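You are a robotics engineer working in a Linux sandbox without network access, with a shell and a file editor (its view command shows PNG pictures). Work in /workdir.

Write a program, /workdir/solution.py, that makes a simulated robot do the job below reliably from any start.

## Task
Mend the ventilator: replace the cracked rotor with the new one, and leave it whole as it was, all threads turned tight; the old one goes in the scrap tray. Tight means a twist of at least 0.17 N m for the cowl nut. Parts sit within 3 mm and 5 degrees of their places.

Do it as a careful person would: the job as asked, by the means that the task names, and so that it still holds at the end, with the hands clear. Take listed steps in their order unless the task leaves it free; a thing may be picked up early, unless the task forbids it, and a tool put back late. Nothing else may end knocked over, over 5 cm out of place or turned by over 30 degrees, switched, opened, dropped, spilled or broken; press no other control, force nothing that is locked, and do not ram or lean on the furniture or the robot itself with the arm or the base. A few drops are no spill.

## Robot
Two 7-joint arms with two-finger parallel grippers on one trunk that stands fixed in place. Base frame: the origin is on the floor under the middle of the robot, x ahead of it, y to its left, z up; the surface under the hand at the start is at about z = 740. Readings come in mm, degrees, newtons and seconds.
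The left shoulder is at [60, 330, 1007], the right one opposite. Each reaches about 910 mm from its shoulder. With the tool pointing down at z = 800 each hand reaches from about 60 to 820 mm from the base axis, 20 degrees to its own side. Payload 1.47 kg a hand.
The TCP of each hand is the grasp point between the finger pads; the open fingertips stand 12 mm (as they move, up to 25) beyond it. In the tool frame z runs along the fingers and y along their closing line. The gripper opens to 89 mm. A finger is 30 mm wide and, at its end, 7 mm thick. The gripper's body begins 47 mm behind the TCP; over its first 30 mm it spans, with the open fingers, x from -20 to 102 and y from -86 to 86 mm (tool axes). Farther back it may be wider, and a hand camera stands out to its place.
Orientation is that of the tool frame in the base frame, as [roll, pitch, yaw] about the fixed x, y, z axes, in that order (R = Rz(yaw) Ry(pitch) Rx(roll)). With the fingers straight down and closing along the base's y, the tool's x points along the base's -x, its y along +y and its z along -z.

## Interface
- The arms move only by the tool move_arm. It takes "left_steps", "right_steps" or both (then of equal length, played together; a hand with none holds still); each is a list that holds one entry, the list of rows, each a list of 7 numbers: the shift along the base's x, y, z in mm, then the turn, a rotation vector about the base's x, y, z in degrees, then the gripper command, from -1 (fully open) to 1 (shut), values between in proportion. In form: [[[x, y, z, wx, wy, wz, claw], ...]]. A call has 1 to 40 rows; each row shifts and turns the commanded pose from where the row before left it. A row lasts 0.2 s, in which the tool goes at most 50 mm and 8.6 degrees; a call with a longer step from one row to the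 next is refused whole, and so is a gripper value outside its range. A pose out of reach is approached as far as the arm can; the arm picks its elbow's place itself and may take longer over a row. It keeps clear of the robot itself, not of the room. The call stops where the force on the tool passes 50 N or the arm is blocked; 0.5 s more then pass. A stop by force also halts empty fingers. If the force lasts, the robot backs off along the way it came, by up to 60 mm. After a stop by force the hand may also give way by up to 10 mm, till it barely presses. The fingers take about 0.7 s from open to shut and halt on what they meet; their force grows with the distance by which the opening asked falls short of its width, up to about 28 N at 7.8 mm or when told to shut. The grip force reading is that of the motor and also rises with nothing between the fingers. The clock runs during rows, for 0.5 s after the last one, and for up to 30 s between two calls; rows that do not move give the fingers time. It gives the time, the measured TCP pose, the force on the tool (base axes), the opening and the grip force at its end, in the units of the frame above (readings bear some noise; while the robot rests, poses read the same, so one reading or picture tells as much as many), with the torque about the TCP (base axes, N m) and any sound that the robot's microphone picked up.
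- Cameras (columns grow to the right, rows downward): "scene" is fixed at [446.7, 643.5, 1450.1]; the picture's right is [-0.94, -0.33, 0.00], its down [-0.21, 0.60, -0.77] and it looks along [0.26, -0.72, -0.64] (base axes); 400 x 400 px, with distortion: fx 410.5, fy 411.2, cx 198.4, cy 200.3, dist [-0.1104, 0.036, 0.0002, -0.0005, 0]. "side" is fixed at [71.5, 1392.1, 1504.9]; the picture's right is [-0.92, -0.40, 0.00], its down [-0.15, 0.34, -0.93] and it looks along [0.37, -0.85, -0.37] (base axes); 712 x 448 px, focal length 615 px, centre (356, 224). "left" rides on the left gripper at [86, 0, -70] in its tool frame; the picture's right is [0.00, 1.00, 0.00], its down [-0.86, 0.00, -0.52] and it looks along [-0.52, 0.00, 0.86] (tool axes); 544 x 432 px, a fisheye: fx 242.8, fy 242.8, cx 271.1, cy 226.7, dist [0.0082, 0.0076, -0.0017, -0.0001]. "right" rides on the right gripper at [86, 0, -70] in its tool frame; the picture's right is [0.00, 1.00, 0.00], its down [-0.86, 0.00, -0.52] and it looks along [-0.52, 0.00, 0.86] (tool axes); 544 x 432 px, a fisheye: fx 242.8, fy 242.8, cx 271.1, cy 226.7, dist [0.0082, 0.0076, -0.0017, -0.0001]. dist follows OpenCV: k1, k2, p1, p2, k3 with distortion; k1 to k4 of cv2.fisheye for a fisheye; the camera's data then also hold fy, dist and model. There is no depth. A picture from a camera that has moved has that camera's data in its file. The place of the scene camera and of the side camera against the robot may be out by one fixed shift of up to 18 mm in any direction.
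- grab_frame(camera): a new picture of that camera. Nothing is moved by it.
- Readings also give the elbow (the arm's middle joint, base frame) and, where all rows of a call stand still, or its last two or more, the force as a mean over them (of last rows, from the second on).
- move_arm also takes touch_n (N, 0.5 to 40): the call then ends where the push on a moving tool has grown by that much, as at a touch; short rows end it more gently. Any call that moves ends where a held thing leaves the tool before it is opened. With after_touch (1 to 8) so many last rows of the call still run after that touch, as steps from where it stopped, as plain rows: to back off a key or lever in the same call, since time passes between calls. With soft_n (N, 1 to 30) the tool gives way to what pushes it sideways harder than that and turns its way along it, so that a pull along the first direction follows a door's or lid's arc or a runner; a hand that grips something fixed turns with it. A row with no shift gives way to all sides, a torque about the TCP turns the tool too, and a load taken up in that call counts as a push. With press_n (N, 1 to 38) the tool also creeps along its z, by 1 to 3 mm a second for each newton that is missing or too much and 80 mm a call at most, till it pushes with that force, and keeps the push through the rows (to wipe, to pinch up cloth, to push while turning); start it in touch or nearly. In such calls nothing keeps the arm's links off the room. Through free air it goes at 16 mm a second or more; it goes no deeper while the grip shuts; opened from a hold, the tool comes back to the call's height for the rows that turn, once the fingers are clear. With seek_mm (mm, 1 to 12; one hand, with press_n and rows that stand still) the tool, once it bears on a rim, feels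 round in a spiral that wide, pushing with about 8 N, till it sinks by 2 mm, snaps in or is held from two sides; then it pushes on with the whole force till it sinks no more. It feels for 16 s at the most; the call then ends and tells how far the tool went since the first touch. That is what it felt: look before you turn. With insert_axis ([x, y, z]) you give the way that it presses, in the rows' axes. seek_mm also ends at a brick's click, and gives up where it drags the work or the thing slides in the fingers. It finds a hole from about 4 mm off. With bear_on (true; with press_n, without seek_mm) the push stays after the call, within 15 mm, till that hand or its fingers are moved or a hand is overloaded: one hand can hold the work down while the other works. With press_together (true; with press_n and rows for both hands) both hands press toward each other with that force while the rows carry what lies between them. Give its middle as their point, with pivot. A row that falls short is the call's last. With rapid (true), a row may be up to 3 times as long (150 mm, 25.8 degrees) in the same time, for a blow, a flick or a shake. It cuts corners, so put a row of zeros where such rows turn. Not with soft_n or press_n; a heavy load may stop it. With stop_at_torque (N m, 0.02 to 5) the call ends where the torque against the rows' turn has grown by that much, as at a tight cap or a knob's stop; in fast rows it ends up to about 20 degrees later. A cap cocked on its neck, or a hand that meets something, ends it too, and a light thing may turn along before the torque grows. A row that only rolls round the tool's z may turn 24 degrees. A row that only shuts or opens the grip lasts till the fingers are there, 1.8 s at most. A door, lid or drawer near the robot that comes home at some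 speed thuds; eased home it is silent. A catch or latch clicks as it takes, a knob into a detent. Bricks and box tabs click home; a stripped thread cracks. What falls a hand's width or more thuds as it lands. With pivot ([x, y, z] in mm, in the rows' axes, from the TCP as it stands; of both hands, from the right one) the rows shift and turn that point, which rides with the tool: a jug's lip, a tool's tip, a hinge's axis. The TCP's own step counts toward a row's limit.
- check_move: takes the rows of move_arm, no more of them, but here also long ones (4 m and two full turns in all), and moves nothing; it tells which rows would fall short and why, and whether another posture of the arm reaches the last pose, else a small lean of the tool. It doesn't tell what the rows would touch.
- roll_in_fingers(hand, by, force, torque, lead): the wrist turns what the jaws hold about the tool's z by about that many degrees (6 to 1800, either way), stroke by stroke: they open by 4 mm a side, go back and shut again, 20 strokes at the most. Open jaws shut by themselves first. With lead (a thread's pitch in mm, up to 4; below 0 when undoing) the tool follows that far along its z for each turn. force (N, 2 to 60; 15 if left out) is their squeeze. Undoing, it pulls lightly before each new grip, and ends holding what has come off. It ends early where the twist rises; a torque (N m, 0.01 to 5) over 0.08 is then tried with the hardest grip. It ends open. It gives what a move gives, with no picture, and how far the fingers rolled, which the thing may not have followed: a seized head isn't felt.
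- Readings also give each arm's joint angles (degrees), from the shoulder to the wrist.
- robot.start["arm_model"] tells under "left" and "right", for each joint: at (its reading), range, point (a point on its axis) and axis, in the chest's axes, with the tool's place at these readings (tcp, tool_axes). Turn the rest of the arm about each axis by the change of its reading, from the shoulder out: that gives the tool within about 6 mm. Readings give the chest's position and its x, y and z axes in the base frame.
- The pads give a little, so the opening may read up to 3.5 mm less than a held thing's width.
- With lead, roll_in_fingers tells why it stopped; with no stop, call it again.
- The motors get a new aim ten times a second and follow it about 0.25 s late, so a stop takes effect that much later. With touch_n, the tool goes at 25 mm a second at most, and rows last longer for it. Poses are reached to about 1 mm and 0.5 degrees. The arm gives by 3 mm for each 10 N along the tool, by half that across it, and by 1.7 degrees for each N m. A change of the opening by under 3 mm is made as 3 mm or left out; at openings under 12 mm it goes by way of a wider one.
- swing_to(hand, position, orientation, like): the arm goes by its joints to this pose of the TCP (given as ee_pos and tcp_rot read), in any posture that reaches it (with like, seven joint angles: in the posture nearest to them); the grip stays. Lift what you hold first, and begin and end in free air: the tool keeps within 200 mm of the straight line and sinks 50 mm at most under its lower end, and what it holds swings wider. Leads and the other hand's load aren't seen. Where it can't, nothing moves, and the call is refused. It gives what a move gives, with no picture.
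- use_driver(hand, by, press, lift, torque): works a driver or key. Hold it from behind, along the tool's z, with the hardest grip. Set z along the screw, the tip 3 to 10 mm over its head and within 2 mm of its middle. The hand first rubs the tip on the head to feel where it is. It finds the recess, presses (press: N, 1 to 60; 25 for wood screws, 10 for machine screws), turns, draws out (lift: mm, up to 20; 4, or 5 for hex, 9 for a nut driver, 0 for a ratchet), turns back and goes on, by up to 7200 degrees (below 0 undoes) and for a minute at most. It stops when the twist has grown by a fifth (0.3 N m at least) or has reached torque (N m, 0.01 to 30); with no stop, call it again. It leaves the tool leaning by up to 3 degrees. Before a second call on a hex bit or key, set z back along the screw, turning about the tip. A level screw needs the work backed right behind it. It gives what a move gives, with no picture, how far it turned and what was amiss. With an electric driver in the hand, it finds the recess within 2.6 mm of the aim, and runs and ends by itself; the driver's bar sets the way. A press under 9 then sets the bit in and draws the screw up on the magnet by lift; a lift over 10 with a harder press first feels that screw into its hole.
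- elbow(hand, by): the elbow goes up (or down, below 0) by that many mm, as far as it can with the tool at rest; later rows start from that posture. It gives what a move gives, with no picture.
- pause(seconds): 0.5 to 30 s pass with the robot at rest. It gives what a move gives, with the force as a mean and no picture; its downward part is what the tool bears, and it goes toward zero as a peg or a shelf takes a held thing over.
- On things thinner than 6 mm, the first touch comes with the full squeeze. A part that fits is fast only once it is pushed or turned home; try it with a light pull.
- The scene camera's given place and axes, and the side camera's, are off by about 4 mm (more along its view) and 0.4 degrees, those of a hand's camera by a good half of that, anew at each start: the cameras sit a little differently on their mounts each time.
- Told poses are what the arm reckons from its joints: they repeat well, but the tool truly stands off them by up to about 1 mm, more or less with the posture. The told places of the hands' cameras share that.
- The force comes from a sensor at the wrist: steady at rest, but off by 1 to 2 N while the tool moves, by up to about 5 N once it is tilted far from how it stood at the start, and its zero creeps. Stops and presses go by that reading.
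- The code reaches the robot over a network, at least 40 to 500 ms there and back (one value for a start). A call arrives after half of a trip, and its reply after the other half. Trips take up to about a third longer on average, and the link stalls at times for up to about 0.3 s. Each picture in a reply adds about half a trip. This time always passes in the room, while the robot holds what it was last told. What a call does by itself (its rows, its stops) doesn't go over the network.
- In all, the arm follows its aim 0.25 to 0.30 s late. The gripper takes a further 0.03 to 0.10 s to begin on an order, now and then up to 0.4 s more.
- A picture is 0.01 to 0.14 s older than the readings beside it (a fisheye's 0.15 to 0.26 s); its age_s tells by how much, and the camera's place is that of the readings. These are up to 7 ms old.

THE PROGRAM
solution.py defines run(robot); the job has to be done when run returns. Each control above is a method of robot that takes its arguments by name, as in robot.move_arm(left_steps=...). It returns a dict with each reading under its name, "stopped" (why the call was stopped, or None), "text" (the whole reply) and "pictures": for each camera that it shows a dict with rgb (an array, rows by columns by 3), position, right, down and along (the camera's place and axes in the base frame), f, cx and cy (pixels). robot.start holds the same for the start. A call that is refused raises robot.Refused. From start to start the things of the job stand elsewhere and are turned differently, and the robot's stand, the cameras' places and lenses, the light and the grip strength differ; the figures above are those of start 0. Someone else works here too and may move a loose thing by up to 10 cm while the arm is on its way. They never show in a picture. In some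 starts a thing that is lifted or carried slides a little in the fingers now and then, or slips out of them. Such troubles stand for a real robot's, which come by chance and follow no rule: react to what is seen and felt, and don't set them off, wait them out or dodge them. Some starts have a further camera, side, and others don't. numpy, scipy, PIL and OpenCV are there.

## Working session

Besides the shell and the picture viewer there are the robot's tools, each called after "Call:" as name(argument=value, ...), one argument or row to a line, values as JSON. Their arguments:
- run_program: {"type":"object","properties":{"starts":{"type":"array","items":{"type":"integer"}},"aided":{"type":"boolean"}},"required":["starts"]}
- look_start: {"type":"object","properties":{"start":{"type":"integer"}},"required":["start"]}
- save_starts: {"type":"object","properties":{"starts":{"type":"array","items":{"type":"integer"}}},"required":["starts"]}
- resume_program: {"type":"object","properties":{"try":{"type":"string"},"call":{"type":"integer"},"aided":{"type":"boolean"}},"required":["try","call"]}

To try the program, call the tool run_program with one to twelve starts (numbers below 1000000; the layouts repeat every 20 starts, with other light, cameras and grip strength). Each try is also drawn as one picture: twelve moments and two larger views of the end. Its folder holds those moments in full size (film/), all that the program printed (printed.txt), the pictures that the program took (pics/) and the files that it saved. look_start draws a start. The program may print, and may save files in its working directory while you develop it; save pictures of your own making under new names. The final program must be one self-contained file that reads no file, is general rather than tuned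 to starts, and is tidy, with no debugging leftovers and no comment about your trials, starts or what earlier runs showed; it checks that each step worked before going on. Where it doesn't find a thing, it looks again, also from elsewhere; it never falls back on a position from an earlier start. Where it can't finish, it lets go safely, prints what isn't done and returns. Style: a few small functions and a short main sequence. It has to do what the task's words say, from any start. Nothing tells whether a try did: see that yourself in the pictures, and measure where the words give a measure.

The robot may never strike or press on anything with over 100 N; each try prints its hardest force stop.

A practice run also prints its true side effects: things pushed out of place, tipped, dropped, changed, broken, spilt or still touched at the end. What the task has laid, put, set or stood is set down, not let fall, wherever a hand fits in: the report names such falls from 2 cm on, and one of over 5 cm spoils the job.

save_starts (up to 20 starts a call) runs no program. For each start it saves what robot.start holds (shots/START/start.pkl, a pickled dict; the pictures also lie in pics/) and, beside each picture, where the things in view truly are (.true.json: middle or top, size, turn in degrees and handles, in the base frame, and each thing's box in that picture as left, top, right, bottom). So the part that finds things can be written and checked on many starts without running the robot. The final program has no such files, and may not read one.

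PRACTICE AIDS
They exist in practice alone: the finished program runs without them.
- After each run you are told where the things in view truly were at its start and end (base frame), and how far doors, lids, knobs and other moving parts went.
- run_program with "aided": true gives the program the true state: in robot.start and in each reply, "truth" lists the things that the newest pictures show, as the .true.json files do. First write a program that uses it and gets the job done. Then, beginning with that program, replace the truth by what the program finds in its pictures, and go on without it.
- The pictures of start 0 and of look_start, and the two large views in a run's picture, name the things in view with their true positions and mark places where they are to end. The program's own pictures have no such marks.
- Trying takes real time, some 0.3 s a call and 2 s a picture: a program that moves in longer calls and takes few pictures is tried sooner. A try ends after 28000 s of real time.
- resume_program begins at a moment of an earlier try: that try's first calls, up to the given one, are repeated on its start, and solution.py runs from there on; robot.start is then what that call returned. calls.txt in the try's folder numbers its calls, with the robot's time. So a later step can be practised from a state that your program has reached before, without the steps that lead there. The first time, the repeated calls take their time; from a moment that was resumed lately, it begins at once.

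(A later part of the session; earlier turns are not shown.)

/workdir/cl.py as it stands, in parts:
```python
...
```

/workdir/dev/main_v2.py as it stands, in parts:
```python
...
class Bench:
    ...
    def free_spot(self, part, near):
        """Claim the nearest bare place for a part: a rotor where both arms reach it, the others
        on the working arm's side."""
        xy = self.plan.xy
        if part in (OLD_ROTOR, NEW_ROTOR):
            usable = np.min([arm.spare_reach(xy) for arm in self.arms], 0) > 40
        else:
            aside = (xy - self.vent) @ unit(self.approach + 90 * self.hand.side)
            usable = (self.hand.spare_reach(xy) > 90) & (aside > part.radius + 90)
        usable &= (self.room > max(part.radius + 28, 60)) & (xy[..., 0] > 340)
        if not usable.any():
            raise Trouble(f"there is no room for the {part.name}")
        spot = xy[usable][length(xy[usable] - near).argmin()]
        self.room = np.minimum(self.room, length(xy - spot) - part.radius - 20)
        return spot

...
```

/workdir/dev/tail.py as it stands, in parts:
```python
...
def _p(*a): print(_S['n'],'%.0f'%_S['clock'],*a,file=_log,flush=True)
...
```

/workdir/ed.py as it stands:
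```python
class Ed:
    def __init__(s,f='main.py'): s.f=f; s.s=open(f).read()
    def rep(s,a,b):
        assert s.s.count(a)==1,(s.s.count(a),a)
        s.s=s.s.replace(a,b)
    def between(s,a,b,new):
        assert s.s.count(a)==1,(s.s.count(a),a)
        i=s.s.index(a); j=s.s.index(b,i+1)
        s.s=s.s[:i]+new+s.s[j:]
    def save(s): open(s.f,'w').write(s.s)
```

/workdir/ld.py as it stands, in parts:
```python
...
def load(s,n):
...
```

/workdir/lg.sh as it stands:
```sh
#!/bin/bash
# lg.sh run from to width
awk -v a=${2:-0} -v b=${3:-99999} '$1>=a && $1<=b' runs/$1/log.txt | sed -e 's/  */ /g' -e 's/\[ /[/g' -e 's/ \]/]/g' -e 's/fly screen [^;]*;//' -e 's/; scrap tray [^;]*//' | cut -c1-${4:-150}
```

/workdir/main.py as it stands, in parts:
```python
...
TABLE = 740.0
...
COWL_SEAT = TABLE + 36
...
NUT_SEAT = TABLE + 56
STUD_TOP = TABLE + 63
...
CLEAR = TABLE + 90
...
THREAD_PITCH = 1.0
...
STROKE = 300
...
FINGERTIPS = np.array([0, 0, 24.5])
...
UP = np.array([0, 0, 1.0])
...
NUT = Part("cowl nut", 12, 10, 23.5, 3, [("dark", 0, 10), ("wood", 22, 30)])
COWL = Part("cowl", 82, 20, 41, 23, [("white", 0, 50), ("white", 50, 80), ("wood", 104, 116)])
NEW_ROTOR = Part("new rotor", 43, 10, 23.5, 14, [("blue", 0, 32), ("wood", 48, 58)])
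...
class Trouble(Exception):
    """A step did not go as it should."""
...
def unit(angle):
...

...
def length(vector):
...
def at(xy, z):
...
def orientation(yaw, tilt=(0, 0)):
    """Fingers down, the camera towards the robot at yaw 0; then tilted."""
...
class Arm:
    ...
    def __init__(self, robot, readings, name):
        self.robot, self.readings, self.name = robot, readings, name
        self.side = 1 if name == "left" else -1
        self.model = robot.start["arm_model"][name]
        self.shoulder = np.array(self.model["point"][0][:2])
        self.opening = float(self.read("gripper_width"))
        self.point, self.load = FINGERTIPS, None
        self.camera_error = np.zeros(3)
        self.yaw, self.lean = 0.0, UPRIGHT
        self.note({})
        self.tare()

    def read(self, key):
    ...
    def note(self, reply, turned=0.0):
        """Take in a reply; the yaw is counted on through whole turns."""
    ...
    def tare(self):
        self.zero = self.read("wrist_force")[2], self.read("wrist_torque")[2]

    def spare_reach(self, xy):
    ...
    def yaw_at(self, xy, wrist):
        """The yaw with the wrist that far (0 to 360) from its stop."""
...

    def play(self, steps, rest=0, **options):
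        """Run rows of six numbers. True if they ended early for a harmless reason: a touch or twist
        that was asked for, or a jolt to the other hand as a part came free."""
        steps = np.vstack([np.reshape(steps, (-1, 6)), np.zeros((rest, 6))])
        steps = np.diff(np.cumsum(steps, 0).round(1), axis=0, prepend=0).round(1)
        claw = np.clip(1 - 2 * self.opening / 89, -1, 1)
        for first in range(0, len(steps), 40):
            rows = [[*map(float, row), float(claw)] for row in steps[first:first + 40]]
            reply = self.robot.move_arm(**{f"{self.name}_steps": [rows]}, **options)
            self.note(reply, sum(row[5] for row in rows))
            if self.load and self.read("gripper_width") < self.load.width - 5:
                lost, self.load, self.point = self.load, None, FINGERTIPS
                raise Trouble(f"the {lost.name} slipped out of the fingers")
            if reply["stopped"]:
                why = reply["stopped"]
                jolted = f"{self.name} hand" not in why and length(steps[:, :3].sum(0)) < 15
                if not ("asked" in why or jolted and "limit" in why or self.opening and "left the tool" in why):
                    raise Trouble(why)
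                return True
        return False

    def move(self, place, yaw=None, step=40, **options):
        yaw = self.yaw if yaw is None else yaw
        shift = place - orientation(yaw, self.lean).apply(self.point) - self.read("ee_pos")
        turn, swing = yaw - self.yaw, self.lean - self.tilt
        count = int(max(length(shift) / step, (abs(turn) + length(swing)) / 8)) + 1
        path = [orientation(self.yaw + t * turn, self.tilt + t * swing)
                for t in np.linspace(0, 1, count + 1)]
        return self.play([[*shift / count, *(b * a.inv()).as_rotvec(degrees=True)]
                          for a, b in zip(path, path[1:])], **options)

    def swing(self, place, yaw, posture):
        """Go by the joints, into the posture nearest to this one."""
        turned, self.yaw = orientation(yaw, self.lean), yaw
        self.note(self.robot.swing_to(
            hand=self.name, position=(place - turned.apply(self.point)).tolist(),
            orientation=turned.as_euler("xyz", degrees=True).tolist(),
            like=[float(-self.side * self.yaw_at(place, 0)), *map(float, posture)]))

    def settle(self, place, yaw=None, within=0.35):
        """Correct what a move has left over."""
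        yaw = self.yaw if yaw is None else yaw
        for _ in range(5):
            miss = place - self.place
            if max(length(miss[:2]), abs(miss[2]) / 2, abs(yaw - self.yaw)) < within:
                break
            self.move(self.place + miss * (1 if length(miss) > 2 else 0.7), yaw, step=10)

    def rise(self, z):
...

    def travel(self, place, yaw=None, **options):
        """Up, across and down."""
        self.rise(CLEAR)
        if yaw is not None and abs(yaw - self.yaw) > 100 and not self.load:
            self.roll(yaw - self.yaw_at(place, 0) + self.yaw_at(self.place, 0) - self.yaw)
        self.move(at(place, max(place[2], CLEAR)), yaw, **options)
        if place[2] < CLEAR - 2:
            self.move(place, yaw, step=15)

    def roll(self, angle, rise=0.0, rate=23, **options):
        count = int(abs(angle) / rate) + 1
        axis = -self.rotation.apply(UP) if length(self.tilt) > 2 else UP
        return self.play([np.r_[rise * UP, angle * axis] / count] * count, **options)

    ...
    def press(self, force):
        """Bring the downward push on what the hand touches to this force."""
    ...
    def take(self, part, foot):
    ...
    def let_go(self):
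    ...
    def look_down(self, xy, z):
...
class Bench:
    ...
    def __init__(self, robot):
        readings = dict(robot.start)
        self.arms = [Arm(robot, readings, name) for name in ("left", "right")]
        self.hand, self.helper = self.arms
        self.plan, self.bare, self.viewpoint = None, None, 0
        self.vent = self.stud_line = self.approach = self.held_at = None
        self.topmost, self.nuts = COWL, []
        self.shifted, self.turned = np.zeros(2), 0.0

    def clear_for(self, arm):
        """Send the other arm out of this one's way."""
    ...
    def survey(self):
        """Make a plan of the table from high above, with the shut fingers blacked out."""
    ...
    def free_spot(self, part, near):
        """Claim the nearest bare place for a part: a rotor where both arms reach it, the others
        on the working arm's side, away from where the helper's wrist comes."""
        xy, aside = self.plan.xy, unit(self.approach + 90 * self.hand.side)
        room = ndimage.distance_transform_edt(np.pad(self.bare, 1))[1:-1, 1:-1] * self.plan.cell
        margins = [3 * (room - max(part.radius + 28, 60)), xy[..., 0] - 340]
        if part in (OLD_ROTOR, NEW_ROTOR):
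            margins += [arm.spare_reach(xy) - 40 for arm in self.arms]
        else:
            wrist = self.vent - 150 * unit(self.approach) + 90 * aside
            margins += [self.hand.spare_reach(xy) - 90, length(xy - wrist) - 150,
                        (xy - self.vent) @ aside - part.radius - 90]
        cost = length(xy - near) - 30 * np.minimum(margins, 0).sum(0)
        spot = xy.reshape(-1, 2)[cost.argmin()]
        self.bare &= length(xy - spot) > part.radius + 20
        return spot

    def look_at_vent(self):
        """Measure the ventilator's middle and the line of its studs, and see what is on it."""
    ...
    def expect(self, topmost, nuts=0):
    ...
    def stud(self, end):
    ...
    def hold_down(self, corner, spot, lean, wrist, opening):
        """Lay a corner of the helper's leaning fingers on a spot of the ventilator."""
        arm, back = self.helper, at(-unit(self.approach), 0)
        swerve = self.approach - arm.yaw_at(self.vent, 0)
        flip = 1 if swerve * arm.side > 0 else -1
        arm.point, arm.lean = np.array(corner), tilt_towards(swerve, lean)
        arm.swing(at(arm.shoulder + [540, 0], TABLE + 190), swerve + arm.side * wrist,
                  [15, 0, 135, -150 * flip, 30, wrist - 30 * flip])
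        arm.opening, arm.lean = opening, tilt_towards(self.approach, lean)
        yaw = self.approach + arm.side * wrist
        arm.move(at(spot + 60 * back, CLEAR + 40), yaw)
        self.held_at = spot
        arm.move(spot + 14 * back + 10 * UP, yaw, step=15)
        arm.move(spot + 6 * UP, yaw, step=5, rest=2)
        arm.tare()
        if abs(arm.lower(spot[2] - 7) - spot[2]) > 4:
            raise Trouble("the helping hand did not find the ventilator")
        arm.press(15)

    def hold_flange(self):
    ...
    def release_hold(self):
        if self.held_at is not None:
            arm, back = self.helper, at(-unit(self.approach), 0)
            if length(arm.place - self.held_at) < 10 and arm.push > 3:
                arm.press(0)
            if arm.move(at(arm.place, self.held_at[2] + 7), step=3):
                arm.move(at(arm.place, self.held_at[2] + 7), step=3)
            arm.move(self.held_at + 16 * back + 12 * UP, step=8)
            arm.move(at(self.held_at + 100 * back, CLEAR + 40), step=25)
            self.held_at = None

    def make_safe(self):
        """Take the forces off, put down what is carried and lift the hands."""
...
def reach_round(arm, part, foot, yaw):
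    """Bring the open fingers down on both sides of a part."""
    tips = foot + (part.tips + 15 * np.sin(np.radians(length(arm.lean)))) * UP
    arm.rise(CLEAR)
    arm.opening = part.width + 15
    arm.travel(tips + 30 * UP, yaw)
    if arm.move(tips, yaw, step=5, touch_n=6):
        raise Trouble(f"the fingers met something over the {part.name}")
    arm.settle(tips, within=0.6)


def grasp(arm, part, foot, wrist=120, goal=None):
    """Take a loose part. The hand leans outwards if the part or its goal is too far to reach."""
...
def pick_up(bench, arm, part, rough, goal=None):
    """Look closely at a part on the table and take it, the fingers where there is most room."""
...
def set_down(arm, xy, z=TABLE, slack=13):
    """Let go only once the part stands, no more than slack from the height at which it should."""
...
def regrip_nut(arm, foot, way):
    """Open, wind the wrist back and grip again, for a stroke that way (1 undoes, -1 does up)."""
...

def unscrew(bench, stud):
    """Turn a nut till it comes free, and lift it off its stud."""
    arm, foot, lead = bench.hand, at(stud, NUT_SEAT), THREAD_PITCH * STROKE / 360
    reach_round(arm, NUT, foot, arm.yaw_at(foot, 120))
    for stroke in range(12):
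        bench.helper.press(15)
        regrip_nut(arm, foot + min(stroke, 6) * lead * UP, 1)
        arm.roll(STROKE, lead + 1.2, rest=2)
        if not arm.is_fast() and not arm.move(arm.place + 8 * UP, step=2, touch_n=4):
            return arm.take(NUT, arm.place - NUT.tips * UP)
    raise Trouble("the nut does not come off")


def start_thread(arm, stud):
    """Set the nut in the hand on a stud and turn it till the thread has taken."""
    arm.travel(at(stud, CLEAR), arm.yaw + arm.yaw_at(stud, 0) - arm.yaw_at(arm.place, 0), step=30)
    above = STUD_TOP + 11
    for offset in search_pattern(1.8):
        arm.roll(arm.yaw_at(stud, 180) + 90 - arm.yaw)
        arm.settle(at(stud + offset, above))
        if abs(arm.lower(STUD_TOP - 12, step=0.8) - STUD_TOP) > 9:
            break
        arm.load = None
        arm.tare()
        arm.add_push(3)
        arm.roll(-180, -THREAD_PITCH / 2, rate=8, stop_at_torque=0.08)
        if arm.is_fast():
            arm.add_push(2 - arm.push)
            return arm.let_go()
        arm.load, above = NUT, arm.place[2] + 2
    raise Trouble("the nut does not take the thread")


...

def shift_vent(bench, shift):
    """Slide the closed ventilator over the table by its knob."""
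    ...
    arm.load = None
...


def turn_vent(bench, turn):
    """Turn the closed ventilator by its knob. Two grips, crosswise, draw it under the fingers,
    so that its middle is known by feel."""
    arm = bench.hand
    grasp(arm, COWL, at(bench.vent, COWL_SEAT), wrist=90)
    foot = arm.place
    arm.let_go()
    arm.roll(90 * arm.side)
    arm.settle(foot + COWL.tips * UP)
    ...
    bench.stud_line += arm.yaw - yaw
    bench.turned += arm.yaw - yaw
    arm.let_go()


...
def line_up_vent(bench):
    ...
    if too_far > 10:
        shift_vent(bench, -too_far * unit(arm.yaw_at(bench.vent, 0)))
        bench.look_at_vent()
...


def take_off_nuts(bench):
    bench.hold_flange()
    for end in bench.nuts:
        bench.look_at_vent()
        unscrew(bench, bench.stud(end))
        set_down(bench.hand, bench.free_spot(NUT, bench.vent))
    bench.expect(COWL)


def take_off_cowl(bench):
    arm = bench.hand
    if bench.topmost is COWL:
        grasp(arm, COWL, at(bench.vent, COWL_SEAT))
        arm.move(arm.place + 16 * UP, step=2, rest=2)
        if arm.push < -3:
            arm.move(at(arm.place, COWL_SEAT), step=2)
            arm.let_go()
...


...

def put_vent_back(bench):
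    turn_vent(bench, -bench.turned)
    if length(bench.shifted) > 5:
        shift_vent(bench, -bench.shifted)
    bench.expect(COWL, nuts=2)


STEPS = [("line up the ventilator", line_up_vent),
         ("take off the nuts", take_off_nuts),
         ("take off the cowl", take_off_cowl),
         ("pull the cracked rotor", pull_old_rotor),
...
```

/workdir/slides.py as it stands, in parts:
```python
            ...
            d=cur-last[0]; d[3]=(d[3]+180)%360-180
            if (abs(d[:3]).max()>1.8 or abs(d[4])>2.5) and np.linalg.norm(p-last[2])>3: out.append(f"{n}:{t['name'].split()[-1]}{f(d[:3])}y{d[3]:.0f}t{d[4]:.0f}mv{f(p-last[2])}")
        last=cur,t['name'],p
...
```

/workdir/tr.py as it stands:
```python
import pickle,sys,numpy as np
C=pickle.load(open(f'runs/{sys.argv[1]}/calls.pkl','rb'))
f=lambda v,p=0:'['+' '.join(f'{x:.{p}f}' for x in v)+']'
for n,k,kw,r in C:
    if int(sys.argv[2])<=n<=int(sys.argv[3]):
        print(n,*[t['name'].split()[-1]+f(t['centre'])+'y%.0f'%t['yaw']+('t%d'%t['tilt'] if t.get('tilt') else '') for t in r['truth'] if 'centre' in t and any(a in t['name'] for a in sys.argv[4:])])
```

```bash
cd /workdir && grep -c "roll -180 True" runs/028*/log.txt | cut -d: -f2 | xargs; sed -i 's/if (abs(d\[:3\]).max()>1.8 or abs(d\[4\])>2.5) and np.linalg.norm(p-last\[2\])>3/if (abs(d[:3]).max()>1.8 or abs(d[4])>2.5 and t["name"]!="cracked rotor") and np.linalg.norm(p-last[2])>3/; s/mv{f(p-last\[2\])}//' slides.py; python3 slides.py $(cd runs; ls -d 028* 029*); python3 probes.py "new rotor on" rotor $(cd runs; ls -d 028*) | sed 's/[0-9]*:\[[^]]*\]z78[0-9.]*\/76[0-9t]*//; s/ [0-9]*:/ /g'; python3 probes.py "cowl on" "vent cowl" $(cd runs; ls -d 028*)| sed 's/ [0-9]*:/ /g'
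```

```text
0 0 0 0 0 0 0 0 0 0 0 0
150
152 172:nut[0 0 -4]y-1t0 252:rotor[1 0 2]y-3t0
153 394:nut[-2 0 0]y-13t-1
154
155 299:rotor[0 0 3]y-0t1
156
157 187:cowl[0 0 2]y-2t-1 235:rotor[0 0 3]y-3t0 290:rotor[0 0 3]y-1t0
158
159 261:rotor[0 0 3]y4t-1
160 80:nut[-1 0 -1]y-3t3
163
165
142
144 146:nut[3 -1 -1]y11t-4
145
148
153 611:nut[2 0 0]y7t0
155 211:nut[0 1 -1]y-2t3 581:nut[0 0 -3]y0t0
160 127:nut[2 0 -1]y4t3 254:nut[2 -1 -1]y-3t3
150 | [3 -1]z775.6/775 [0 0]z774.7/774 [-1 -1]z766.8/767 
152 | [6 -1]z775.3/775 [1 -1]z766.8/767 
153 | [3 1]z775.6/775 [-1 0]z774.6/774 [0 1]z766.9/767 
154 | [5 -1]z775.3/775 [1 -1]z775.7/775 [1 -1]z775.7/775 [3 -1]z775.8/775t1 [2 0]z775.8/775t1 [1 -1]z775.8/775 [0 0]z767.3/766t1 
155 | [5 -1]z778.9/775t1 [1 -1]z774.6/774 [1 -1]z767.2/766t1 
156 | [4 0]z775.6/775 [1 0]z774.8/775 [0 1]z767.0/766t1 
157 | [3 1]z778.5/775 [0 1]z767.0/767 
158 | [4 2]z775.2/775 [0 1]z766.9/767 
159 | | [4 0]z775.7/775 [0 1]z774.6/774 [0 1]z766.7/766 
160 | [4 0]z775.4/775 [-1 -1]z774.7/774 [0 -1]z766.9/767 
163 | [4 -1]z775.5/775 [-1 -1]z766.6/767 
165 | [5 0]z775.4/775 [1 0]z766.8/767 [2 0]z790.0/767
150 | | | [5 0]y0z787.2/787 [0 0]y0z776.0/776
152 | [4 -2]y0z787.2/787 [1 0]y0z776.0/775t1
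153 | [3 -1]y0z786.8/787 [-1 -1]y0z776.1/776
154 | [3 0]y0z786.7/786t1 [-1 1]y0z776.2/775t1
155 | [5 -1]y0z787.1/787 [0 -1]y1z776.1/776
156 | [4 0]y0z786.5/787 [0 1]y1z776.3/776
157 | | [4 -1]y0z787.1/787 [0 0]y0z775.9/776
158 | [5 0]y0z787.0/787 [0 0]y0z775.9/776
159 | [4 -1]y0z786.8/787 [0 0]y0z776.1/776
160 | [6 0]y0z787.2/787 [1 0]y0z775.9/776
163 | [6 1]y0z787.1/787 [1 1]y0z775.9/776
165 | [5 0]y0z786.9/787 [1 0]y0z776.3/776
```

```bash
cd /workdir && cp main.py dev/main_v3.py && python3 - <<'E'
from ed import Ed
e=Ed(); rep=e.rep; between=e.between
between('''        """Run rows of six numbers. True if''','''        steps = np.vstack''','''        """Run rows of six numbers. True if they ended early for a harmless reason: a touch or twist
        that was looked for, a thing that came free, or the jolt that it gave the other hand."""
''')
between('''            if reply["stopped"]:''','''        return False''','''            why = reply["stopped"]
            if why:
                jolted = f"{self.name} hand" not in why and length(steps[:, :3].sum(0)) < 15
                if "asked" in why or "left the tool" in why or "limit" in why and (jolted or feeling):
                    return True
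                raise Trouble(why)
''')
rep('''    def play(self, steps, rest=0, **options):''','''    def play(self, steps, rest=0, **feeling):''')
rep('''[rows]}, **options)''','''[rows]}, **feeling)''')
between('''    def move(self, place''','''    def swing(''','''    def move(self, place, yaw=None, step=40, rest=0, **feeling):
        """Go in a straight line. True if a touch that was looked for ended the move."""
        yaw = self.yaw if yaw is None else yaw
        for _ in range(3):
            shift = place - orientation(yaw, self.lean).apply(self.point) - self.read("ee_pos")
            turn, swing = yaw - self.yaw, self.lean - self.tilt
            count = int(max(length(shift) / step, (abs(turn) + length(swing)) / 8)) + 1
            path = [orientation(self.yaw + t * turn, self.tilt + t * swing)
                    for t in np.linspace(0, 1, count + 1)]
            stopped = self.play([[*shift / count, *(b * a.inv()).as_rotvec(degrees=True)]
                                 for a, b in zip(path, path[1:])], rest, **feeling)
            if feeling or not stopped:
                return stopped
        raise Trouble("the arm is stopped again and again")

''')
rep('''            if max(length(miss[:2]), abs(miss[2]) / 2, abs(yaw - self.yaw)) < within:
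''','''            if max(length(miss[:2]), abs(miss[2]) / 2, abs(yaw - self.yaw)) < within or self.push > 5:
''')
rep('''    def travel(self, place, yaw=None, **options):''','''    def travel(self, place, yaw=None, step=40, rest=0):''')
rep('''max(place[2], CLEAR)), yaw, **options)''','''max(place[2], CLEAR)), yaw, step, rest)''')
rep('''    def roll(self, angle, rise=0.0, rate=23, **options):''','''    def roll(self, angle, rise=0.0, rate=23, rest=0, **feeling):''')
rep('''/ count] * count, **options)''','''/ count] * count, rest, **feeling)''')
rep('''        self.note({})
        self.tare()
''','''        self.zero = 0.0, 0.0
        self.note({})
''')
rep('''        self.zero = self.read("wrist_force")[2], self.read("wrist_torque")[2]
''','''        if abs(self.read("wrist_force")[2]) < 6:
            self.zero = self.read("wrist_force")[2], self.read("wrist_torque")[2]
''')
rep('''            if arm.move(at(arm.place, self.held_at[2] + 7), step=3):
                arm.move(at(arm.place, self.held_at[2] + 7), step=3)
''','''            arm.move(at(arm.place, self.held_at[2] + 7), step=3)
''')
rep('''    if arm.move(tips, yaw, step=5, touch_n=6):
        raise''','''    arm.tare()
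    if arm.move(tips, yaw, step=5, touch_n=6) or arm.push > 4:
        raise''')
rep('''        on the working arm's side, away from where the helper's wrist comes."""''','''        on the working arm's side."""''')
rep('''            wrist = self.vent - 150 * unit(self.approach) + 90 * aside
            margins += [self.hand.spare_reach(xy) - 90, length(xy - wrist) - 150,
                        (xy - self.vent) @ aside - part.radius - 90]
''','''            margins += [self.hand.spare_reach(xy) - 90, (xy - self.vent) @ aside - part.radius - 100]
''')
between('''def unscrew(''','''def start_thread''','''def loosen(bench, stud):
    """Undo a tight nut till it runs freely."""
    arm, foot = bench.hand, at(stud, NUT_SEAT)
    reach_round(arm, NUT, foot, arm.yaw_at(foot, 120))
    for _ in range(4):
        bench.helper.press(15)
        regrip_nut(arm, foot, 1)
        if not arm.roll(STROKE, THREAD_PITCH / 2, rate=15, rest=2) and abs(arm.twist) < 0.08:
            return arm.let_go()
    raise Trouble("the nut does not come loose")


def run_off(arm, stud):
    """Turn a loose nut past the end of its thread, and only then lift it, straight up."""
    foot = at(stud, NUT_SEAT)
    reach_round(arm, NUT, foot, arm.yaw_at(foot, 120))
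    for climbed in np.arange(2, 12) * THREAD_PITCH * STROKE / 360:
        regrip_nut(arm, foot + min(climbed, 5) * UP, 1)
        if arm.roll(STROKE, rate=20, stop_at_torque=0.08):
            raise Trouble("the nut runs stiffly")
        if climbed > STUD_TOP - NUT_SEAT - THREAD_PITCH:
            arm.move(arm.place + 4.5 * UP, step=5, rest=2)
            if arm.push > -1.3 and not arm.move(arm.place + 8 * UP, step=2, touch_n=2.5):
                return arm.take(NUT, arm.place - NUT.tips * UP)
            arm.move(foot + (5 + NUT.tips) * UP, step=2)
    raise Trouble("the nut does not come off")


''')
between('''def take_off_nuts(''','''def take_off_cowl''','''def take_off_nuts(bench):
    arm = bench.hand
    bench.hold_flange()
    for end in bench.nuts:
        bench.look_at_vent()
        loosen(bench, bench.stud(end))
    arm.rise(CLEAR)
    bench.clear_for(arm)
    for end in bench.nuts:
        bench.look_at_vent()
        run_off(arm, bench.stud(end))
        set_down(arm, bench.free_spot(NUT, bench.vent - [150, 0]))
    bench.expect(COWL)


''')
rep('''            unscrew(bench, bench.stud(end))
''','''            loosen(bench, bench.stud(end))
            run_off(arm, bench.stud(end))
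''')
rep('''        self.shifted, self.turned = np.zeros(2), 0.0
''','''        self.home = None
''')
between('''def shift_vent(''','''def turn_vent''','''def shift_vent(bench, goal):
    """Slide the closed ventilator over the table by its knob."""
    arm = bench.hand
    grasp(arm, COWL, at(bench.vent, COWL_SEAT), goal=goal)
    arm.load = None
    arm.move(at(goal, COWL_SEAT), step=8)
    bench.vent = arm.place[:2]
    arm.let_go()


''')
rep('''    grasp(arm, COWL, at(bench.vent, COWL_SEAT), wrist=90)
    foot = arm.place
    arm.let_go()
''','''    grasp(arm, COWL, at(bench.vent, COWL_SEAT), wrist=90)
    foot = arm.place
    arm.let_go()
''')
rep('''    bench.turned += arm.yaw - yaw
''','')
rep('''    arm = bench.hand
    too_far = STUD''','''    arm = bench.hand
    bench.home = bench.home or (bench.vent, bench.stud_line)
    too_far = STUD''')
rep('''shift_vent(bench, -too_far * unit(arm.yaw_at(bench.vent, 0)))''','''shift_vent(bench, bench.vent - too_far * unit(arm.yaw_at(bench.vent, 0)))''')
between('''def put_vent_back(''','''STEPS = ''','''def put_vent_back(bench):
    place, stud_line = bench.home
    if abs(stud_line - bench.stud_line) > 3:
        turn_vent(bench, stud_line - bench.stud_line)
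    if length(place - bench.vent) > 3:
        shift_vent(bench, place)
    bench.expect(COWL, nuts=2)


''')
e.save()
E
python3 -c "import main"; cat > dev/exp_drop.py <<'E'
def _t(bench):
    arm=bench.hand; rng=np.random.default_rng(int(bench.vent[0]*100))
    for k in range(5):
        for part,name,idx in ((NUT,'cowl nut',0),(NUT,'cowl nut',1),(NEW_ROTOR,'rotor',0),(COWL,'vent cowl',0)):
            if part is COWL and k>1: continue
            try:
                bench.make_safe(); bench.survey()
                get=lambda:[t for t in _S['last']['truth'] if t['name']==name][idx]
                t=get()
                if t['tilt']>10 or arm.spare_reach(np.array(t['centre']))<0: continue
                xy,_=pick_up(bench,arm,part,np.array(t['centre'][:2]))
                goal=bench.free_spot(part,xy+80*unit(rng.uniform(0,360)))
                arm.rise(CLEAR); d=unit(rng.uniform(0,360))
                arm.move(at(goal-75*d,CLEAR))
                rows=[[*map(float,(28*d).round(1)),0,0,0,0,1 if i<2 else 1-2*(part.width+12)/89] for i in range(5)]
                arm.load=None; arm.point=FINGERTIPS; arm.opening=part.width+12
                arm.note(arm.robot.move_arm(left_steps=[rows])); arm.play([],rest=8)
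                t=get(); _p('DROP',name,np.array(t['centre'][:2])-goal,t['centre'][2],t['tilt'],_S['last']['text'].count('heard'))
                if t['tilt']>10: arm.look_down(np.array(t['centre'][:2]),TABLE+10); _p('PIC',name,t)
            except (Trouble,IndexError) as t: _p('oops',t)
STEPS=STEPS[:3]+[('test',_t)]
E
cat main.py dev/tail.py dev/exp_drop.py > solution.py
```

```text
(no output)
```

Call:
run_program(
  starts=[162,168,171,177],
  aided=true,
)

```text
start 162: the program ran to its end; ended at 676 s after 377 calls; force stops 0; side effects: rv nut on the floor; picture: runs/030_start162/film.png
truly, at the start (base frame, mm): vent base middle [542.0, 186.0, 771.0], turned -138.0 degrees; fly screen middle [542.0, 186.0, 768.0], turned -138.0 degrees; vent cowl middle [542.0, 186.0, 795.0], turned -138.0 degrees; rotor middle [566.0, -20.0, 751.0], turned -91.0 degrees; cowl nut middle [590.0, 229.0, 803.0], turned -138.0 degrees; cowl nut middle [495.0, 144.0, 803.0], turned -138.0 degrees; scrap top [645.0, -210.0, 744.0], turned -90.0 degrees; scrap tray middle [645.0, -210.0, 757.0], turned -90.0 degrees
truly, at the end (base frame, mm): vent base middle [541.0, 187.0, 771.0], turned -55.0 degrees; fly screen middle [541.0, 187.0, 768.0], turned -55.0 degrees; vent cowl middle [594.0, 432.0, 759.0], turned -52.0 degrees; rotor middle [550.0, -3.0, 751.0], turned -112.0 degrees; cowl nut middle [458.0, 307.0, 747.0], turned 59.0 degrees; cowl nut middle [-578.0, 592.0, 7.0], turned -149.0 degrees; cracked rotor middle [541.0, 188.0, 777.0], turned -55.0 degrees; scrap top [645.0, -210.0, 744.0], turned -90.0 degrees; scrap tray middle [645.0, -210.0, 757.0], turned -90.0 degrees

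start 168: the program ran to its end; ended at 686 s after 321 calls; force stops 0; side effects: none; picture: runs/030_start168/film.png
truly, at the start (base frame, mm): vent base middle [523.0, 249.0, 771.0], turned -136.0 degrees; fly screen middle [523.0, 249.0, 768.0], turned -136.0 degrees; vent cowl middle [523.0, 249.0, 795.0], turned -136.0 degrees; rotor middle [469.0, -9.0, 751.0], turned 15.0 degrees; cowl nut middle [569.0, 294.0, 803.0], turned -136.0 degrees; cowl nut middle [477.0, 205.0, 803.0], turned -136.0 degrees; scrap top [595.0, -160.0, 744.0], turned -90.0 degrees; vent leaflet middle [803.0, 293.0, 873.0], turned -90.0 degrees; scrap tray middle [595.0, -160.0, 757.0], turned -90.0 degrees
truly, at the end (base frame, mm):

start 171: the program ran to its end; ended at 671 s after 353 calls; force stops 0; side effects: rv nut on the floor; picture: runs/030_start171/film.png
truly, at the start (base frame, mm): vent base middle [442.0, 226.0, 771.0], turned -103.0 degrees; fly screen middle [442.0, 226.0, 768.0], turned -103.0 degrees; vent cowl middle [442.0, 226.0, 795.0], turned -103.0 degrees; rotor middle [614.0, 121.0, 751.0], turned -78.0 degrees; cowl nut middle [456.0, 289.0, 803.0], turned -103.0 degrees; cowl nut middle [428.0, 164.0, 803.0], turned -103.0 degrees; scrap top [595.0, -60.0, 744.0], turned -90.0 degrees; scrap tray middle [595.0, -60.0, 757.0], turned -90.0 degrees
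truly, at the end (base frame, mm): vent base middle [442.0, 228.0, 771.0], turned -46.0 degrees; fly screen middle [442.0, 228.0, 768.0], turned -46.0 degrees; vent cowl middle [471.0, 501.0, 759.0], turned -47.0 degrees; rotor middle [405.0, -46.0, 751.0], turned -85.0 degrees; cowl nut middle [550.0, 452.0, 752.0], turned 78.0 degrees; cowl nut middle [-158.0, 1220.0, 12.0], turned -12.0 degrees; cracked rotor middle [441.0, 229.0, 777.0], turned -46.0 degrees; scrap top [595.0, -60.0, 744.0], turned -90.0 degrees

start 177: the program ran to its end; ended at 533 s after 251 calls; force stops 0; side effects: none; picture: runs/030_start177/film.png
truly, at the start (base frame, mm): vent base middle [581.0, 165.0, 771.0], turned -71.0 degrees; fly screen middle [581.0, 165.0, 768.0], turned -71.0 degrees; vent cowl middle [581.0, 165.0, 795.0], turned -71.0 degrees; rotor middle [544.0, -44.0, 751.0], turned -38.0 degrees; cowl nut middle [560.0, 226.0, 803.0], turned -71.0 degrees; cowl nut middle [602.0, 105.0, 803.0], turned -71.0 degrees; scrap top [546.0, -208.0, 744.0], turned -156.0 degrees; scrap tray middle [546.0, -208.0, 757.0], turned -156.0 degrees; vent leaflet middle [815.0, -38.0, 873.0], turned -92.0 degrees
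truly, at the end (base frame, mm): 
32 take off the nuts: it found no way there; nothing moved
```

```bash
cd /workdir; for s in 162 168 171 177; do echo "-- $s"; grep -h -e DROP -e oops -e TROUBLE runs/030_start$s/log.txt | sed -e 's/  */ /g; s/\.[0-9]*//g; s/DROP//; s/cowl nut/nut/' | cut -c1-60 | paste -s -d'|'; done; ./lg.sh 030_start177 28 140 90 | grep -v -e locate -e search | cut -c1-80 | paste - -; python3 cl.py 030_start177 25 34 26
```

```text
-- 162
224 421  nut [12 6] 747 0 0|237 443  nut [-985 214] 7 0 1|249 464  rotor [-30 5] 751 0 0|261 485  vent cowl [ 4 -2] 759 0 0|273 506  nut [33 27] 747 180 0|283 519 oops the table is not in view|296 543  rotor [-47 -12] 751 0 0|308 565  vent cowl [16 7 ] 759 0 0|314 574 oops the nut is not where it was|327 597  rotor [78 18] 751 0 0|336 608 oops the table is not in view|348 630  rotor [-8 4] 751 0 0|357 641 oops the table is not in view|369 663  rotor [10 9] 751 0 0
-- 168
214 478  nut [-46 34] 747 0 0|226 506  nut [-103 -135 ] 747 180 0|241 535  rotor [58 5] 751 0 0|253 561  vent cowl [7 2] 759 0 0|265 586  nut [-5 13] 747 0 0|278 611  rotor [50 -8 ] 751 0 0|291 636  vent cowl [-17 -21 ] 759 0 0|305 665 oops list index out of range|307 669 oops list index out of range|308 669 oops list index out of range|309 669 oops list index out of range|310 669 oops list index out of range|311 669 oops list index out of range|312 669 oops list index out of range|313 669 oops list index out of range|314 669 oops list index out of range
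-- 171
214 430  nut [7 4] 747 0 0|227 452  nut [ 1 -6] 747 0 0|239 473  rotor [-44 -5] 751 0 0|252 496  vent cowl [28 -3] 759 0 0|264 520  nut [141 71] 752 90 0|279 547  nut [-503 772] 12 90 0|294 577  rotor [-4 3 ] 751 0 0|303 593 oops the cowl slipped out of the fingers|317 615  rotor [1 0] 751 0 0|331 637  rotor [-3 15] 751 0 0|345 659  rotor [-50 4] 751 0 0
-- 177
32 54 TROUBLE it found no way there; nothing moved ['attempt|215 483  nut [-7 -6] 747 0 0|228 508 oops list index out of range|230 511 oops list index out of range|231 511 oops list index out of range|232 511 oops list index out of range|233 511 oops list index out of range|234 511 oops list index out of range|235 511 oops list index out of range|236 511 oops list index out of range|237 511 oops list index out of range|238 511 oops list index out of range|239 511 oops list index out of range|240 511 oops list index out of range|241 511 oops list index out of range|242 511 oops list index out of range|243 511 oops list index out of range|244 511 oops list index out of range
31 54 vent [583.98 159.22] 117.5 cowl [1, -1] base [584, 160, 771] y-63;  cowl [	32 54 TROUBLE it found no way there; nothing moved ['attempt:1025', 'take_off_nu
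32 54 == take off the nuts	37 61 vent [583.95 159.18] 117.6 cowl [1, -1] base [584, 160, 771] y-63;  cowl [
43 80 lower right [508.04 119.62 746.1]	45 84 hold 28 [508.11 119.96 746.09] [-2.4 -2.1 16.3] [13. 42. 36. 114. -133. 35
47 84 vent [583.93 159.16] 117.5 cowl [1, -1] base [584, 160, 771] y-63;  cowl [	52 99 roll 300 False yaw 317 push 2.5 twist 0.02 [554.34 216.25 800.4]
58 107 vent [583.98 159.22] 117.5 cowl [1, -1] base [584, 160, 771] y-63;  cowl 	65 125 roll 300 False yaw 308 push 0.1 twist -0.01 [612.72 102.6 799.1]
81 162 vent [584.03 159.12] 117.6 cowl [1, -1] base [584, 159, 771] y-63;  cowl 	86 176 roll 300 False yaw 317 push 3.3 twist -0.02 [554.47 215.85 800.9]
90 190 roll 300 False yaw 317 push 2.8 twist -0.03 [554.41 215.85 800.6]	95 205 roll 300 False yaw 317 push 2.3 twist -0.02 [554.37 216.12 802.9]
101 220 roll 300 False yaw 317 push 2.9 twist -0.02 [554.36 215.46 804.4]	105 233 roll 300 False yaw 317 push 3.1 twist -0.03 [553.7 215.96 804.1]
109 247 roll 300 False yaw 317 push 2.4 twist -0.01 [554.1 215.76 804.2]	113 258 roll 300 False yaw 317 push -0.1 twist -0.01 [554.3 216.3 803.8]
115 262 take cowl nut [554.2 215.64 813.] [0.01 0.01 27.5]	115 262 spot cowl nut [417.5 197.5]
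121 274 lower left [418.3 197.98 738.2]	129 287 vent [584.54 159.42] 119.0 cowl [-1] base [584, 160, 771] y-62;  cowl [5
135 304 roll 300 False yaw 308 push 0.3 twist 0.01 [615.81 103.26 800.5]	139 316 roll 300 False yaw 308 push 2.9 twist -0.03 [615.83 103.13 801.2]
27 51 l mo 7 [30 -80 144 -0 0 33] p [556.7 142.9 1130.0] F [-0.2 0.3 0.1] w0 q [9 13 15 74 -3 93 8] e [173 299 1281] 
29 54 l mo 7 [-27 76 -144 0 -0 -34] p [529.8 218.2 986.3] F [-0.2 0.3 0.1] w0 q [2 2 12 112 -1 67 -34] e [121 317 1298] 
33 58 l mo 7 [27 -76 144 -1 -0 33] p [557.1 142.5 1129.4] F [-0.2 0.3 0.1] w0 q [9 13 15 74 -3 93 8] e [173 300 1281] 
```

```bash
cd /workdir && python3 rel.py 030_start171 299 305 'vent cowl'; ./lg.sh 030_start171 299 304 200; python3 cl.py 030_start177 224 231 26 | cut -c1-80; python3 tr.py 030_start177 225 229 nut; ./lg.sh 030_start162 309 314 200
```

```text
299 l p [477.2 506.1 854.0] F [-0.6 0.2 0.3] w56.0 rel [-0.4 2.6 95.0] c [476 504 759] y-47 0 base [442 228]
300 l p [476.8 506.0 818.2] F [-0.2 0.1 0.0] w56.0 rel [0.3 2.2 59.2] c [476 504 759] y-47 0 base [442 228]
301 l p [476.8 506.1 787.6] F [-0.5 0.3 0.1] w56.0 rel [0.3 2.3 28.6] c [476 504 759] y-47 0 base [442 228]
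302 l p [477.0 505.2 788.1] F [-0.5 0.3 0.4] w41.2 rel [0.1 0.3 29.1] c [477 505 759] y-47 0 base [442 228]
303 l p [476.6 505.7 864.4] F [-0.7 0.0 -0.3] w0.0 rel [-2.6 6.6 105.4] c [471 501 759] y-47 0 base [442 228]
304 l p [556.9 142.1 1130.0] F [-0.4 0.1 0.1] w0.0 rel [-175.4 -324.4 371.3] c [471 501 759] y-47 0 base [442 228]
302 591 take cowl [476.68 505.55 740.] [-0.37 -0. 48.1]
302 591 spot cowl [422.5 452.5]
303 593 !! [] stopped in row 5 (left hand): the held thing left the tool; the commanded pose is now the measured one base [442, 228, 771] y-46;  cowl [471, 501, 759] y-47; rotor [448, 53, 751] y-65; n
303 593 oops the cowl slipped out of the fingers
224 500 l mo 2 [0 0 0 0 0 0] p [471.8 271.7 768.5] F [0.6 0.2 2.0] w24 q [26 13 
225 502 l mo 5 [0 0 90 -0 0 0] p [470.8 272.0 858.2] F [0.2 0.2 -0.5] w24 q [27 
226 503 l mo 4 [-127 -47 0 -0 0 0] p [344.1 224.7 858.1] F [0.1 0.2 -0.4] w24 q 
227 505 l mo 5 [134 41 0 0 0 0] p [478.1 266.2 857.6] F [0.0 0.0 -0.5] w36 q [29
228 508 l mo 8 [0 0 0 0 0 0] p [477.6 266.0 857.6] F [-0.2 0.1 -0.4] w36 q [29 1
229 511 l mo 10 [79 -124 272 -0 -0 43] p [556.6 142.1 1130.2] F [0.3 0.3 -0.5] w
225 nut[393 184 747]y-172 nut[470 273 837]y177
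226 nut[393 184 747]y-172 nut[344 226 837]y177t1
227
228
229
313 574 !! ["left hand out of reach, approached as far as the arm can: row 13 (row 13: the arm would meet the robot's body; short by 39.0 mm and 6.0 degrees)"] 
314 574 oops the cowl nut is not where it was
```

View /workdir/runs/030_start177/film.png

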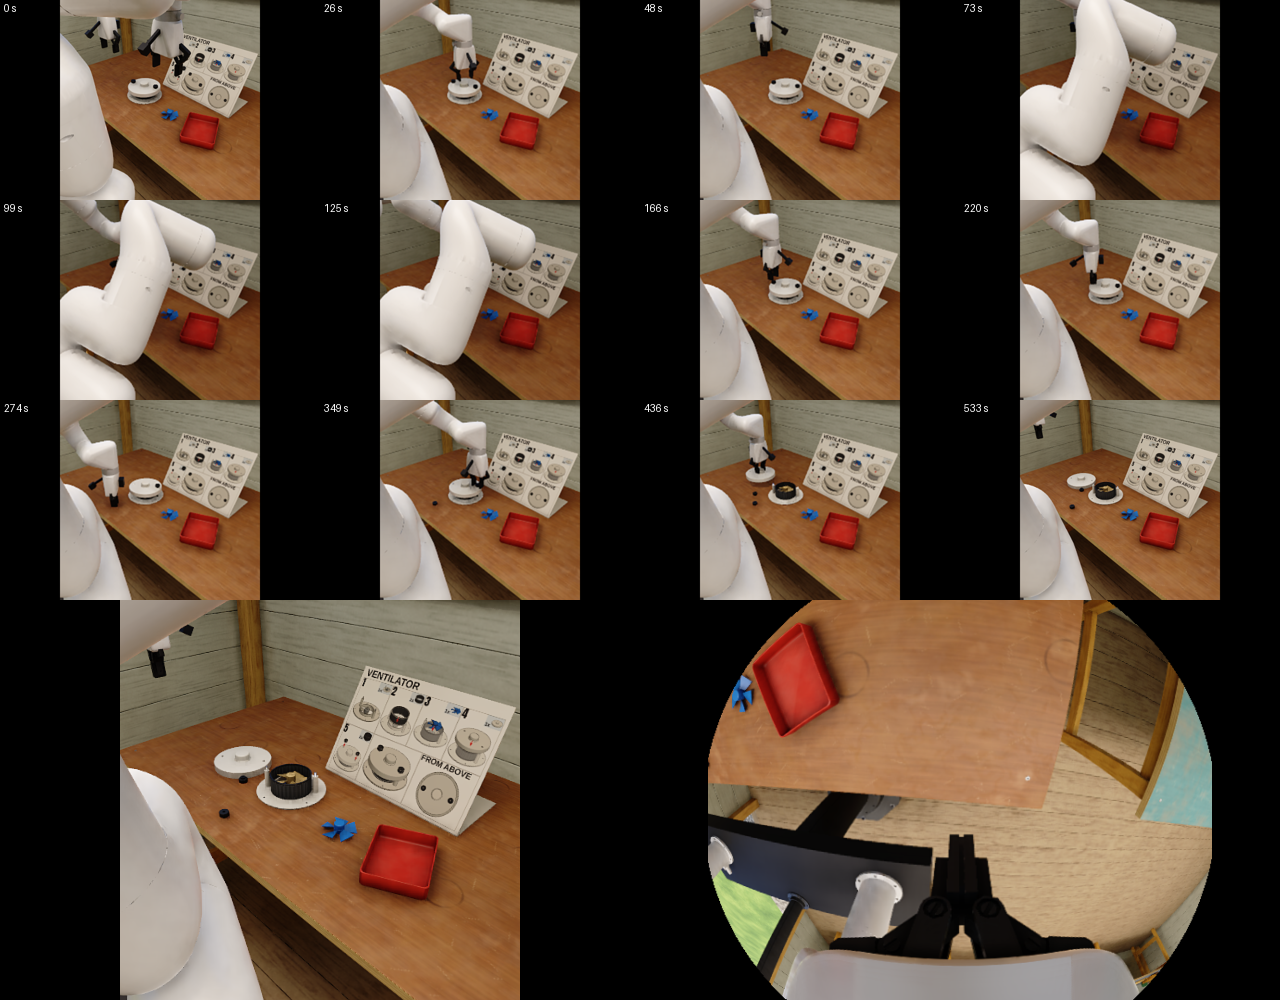

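```bash
cd /workdir && cat > tw.py <<'E'
import pickle,sys,numpy as np
for run in sys.argv[1:]:
    C={c[0]:c for c in pickle.load(open(f'runs/{run}/calls.pkl','rb'))}
    def ny(n,p):
        T=C[n][3]['truth']; b=[t for t in T if t['name']=='vent base'][0]
        return [t['yaw']-b['yaw'] for t in T if t['name']=='cowl nut'][p]
    G=[]
    for l in open(f'runs/{run}/log.txt'):
        if 'roll -280 True' in l: G.append([int(l.split()[0]),[]])
        if 'roll -2 ' in l: G[-1][1].append((int(l.split()[0]),float(l.split('twist')[1].split()[0])))
    out=[]
    for n0,tw in G:
        r=C[n0][3]; N=[t for t in r['truth'] if t['name']=='cowl nut']
        p=int(np.argmin([np.linalg.norm(np.array(t['centre'])-r['left_ee_pos']) for t in N]))
        w=lambda a:int((a+180)%360-180)
        out.append(' '.join('%d'%(100*t) for n,t in tw)+f" ({w(ny(n0,p)-ny(n0-1,p))},{w(ny(tw[-1][0],p)-ny(n0,p))},{w(ny(max(C)-4,p)-ny(tw[-1][0],p))})")
    print(run[-3:],'g%.0f'%r['left_gripper_force'],' | '.join(out))
E
python3 tw.py $(cd runs; ls -d 028*)
```

```text
150 g28 4 2 18 17 18 23 21 22 30 32 (-22,-15,0) | 5 13 9 13 22 15 20 27 24 33 (-21,-14,0) | 5 15 8 14 20 20 28 30 (3,-4,0)
152 g28 8 10 12 15 24 21 28 25 32 (-37,-16,-3) | 7 -2 4 20 23 22 28 31 (-19,-15,0) | 21 36 31 (-4,-1,1)
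153 g28 12 14 10 17 5 22 23 18 22 23 25 30 31 (-22,-18,0) | 28 35 (-29,-4,0) | 26 14 14 11 6 13 19 23 26 (1,-1,0)
154 g28 18 11 20 20 22 28 32 (-25,-14,-1) | 11 6 7 14 18 28 28 (-14,-14,0) | 27 36 (-1,-1,0)
155 g28 18 20 13 12 16 11 23 26 23 27 (-24,-12,-1) | 10 16 22 19 16 17 22 23 28 27 (-21,-12,0) | 8 17 14 10 17 27 21 31 (2,-4,0)
156 g28 12 14 23 30 32 (-25,-10,-4) | 8 19 12 23 30 32 (-20,-11,-1) | 28 31 (-3,-1,0)
157 g28 8 11 16 26 24 24 26 (-25,-13,3) | 7 20 16 18 17 19 27 21 28 (-20,-12,0) | 20 28 22 26 (6,-3,0)
158 g28 10 13 18 16 25 21 26 36 (-21,-17,1) | 12 20 19 16 22 34 28 (-23,-11,0) | 27 35 (1,0,0)
159 g28 11 5 16 16 16 17 25 22 34 28 (-18,-18,0) | 18 20 22 20 15 13 18 26 30 (-26,-8,1) | 15 6 24 25 28 28 (1,-2,0)
160 g28 12 18 15 18 18 16 22 26 25 26 (-20,-16,1) | 19 32 28 (-29,-7,0) | 13 13 12 19 27 26 (2,-2,1)
163 g28 3 -3 6 15 24 17 28 28 (-41,-15,-4) | 0 5 4 3 4 5 4 8 0 3 8 0 3 15 28 18 (88,-38,-1) | 20 18 22 28 32 (7,-9,1) | 25 32 35 (-1,-4,0)
165 g28 19 12 20 23 27 24 28 (-25,-15,-1) | 5 10 21 16 28 23 18 20 20 14 8 19 22 27 (-22,-12,0) | 15 24 30 33 (-1,0,0)
```

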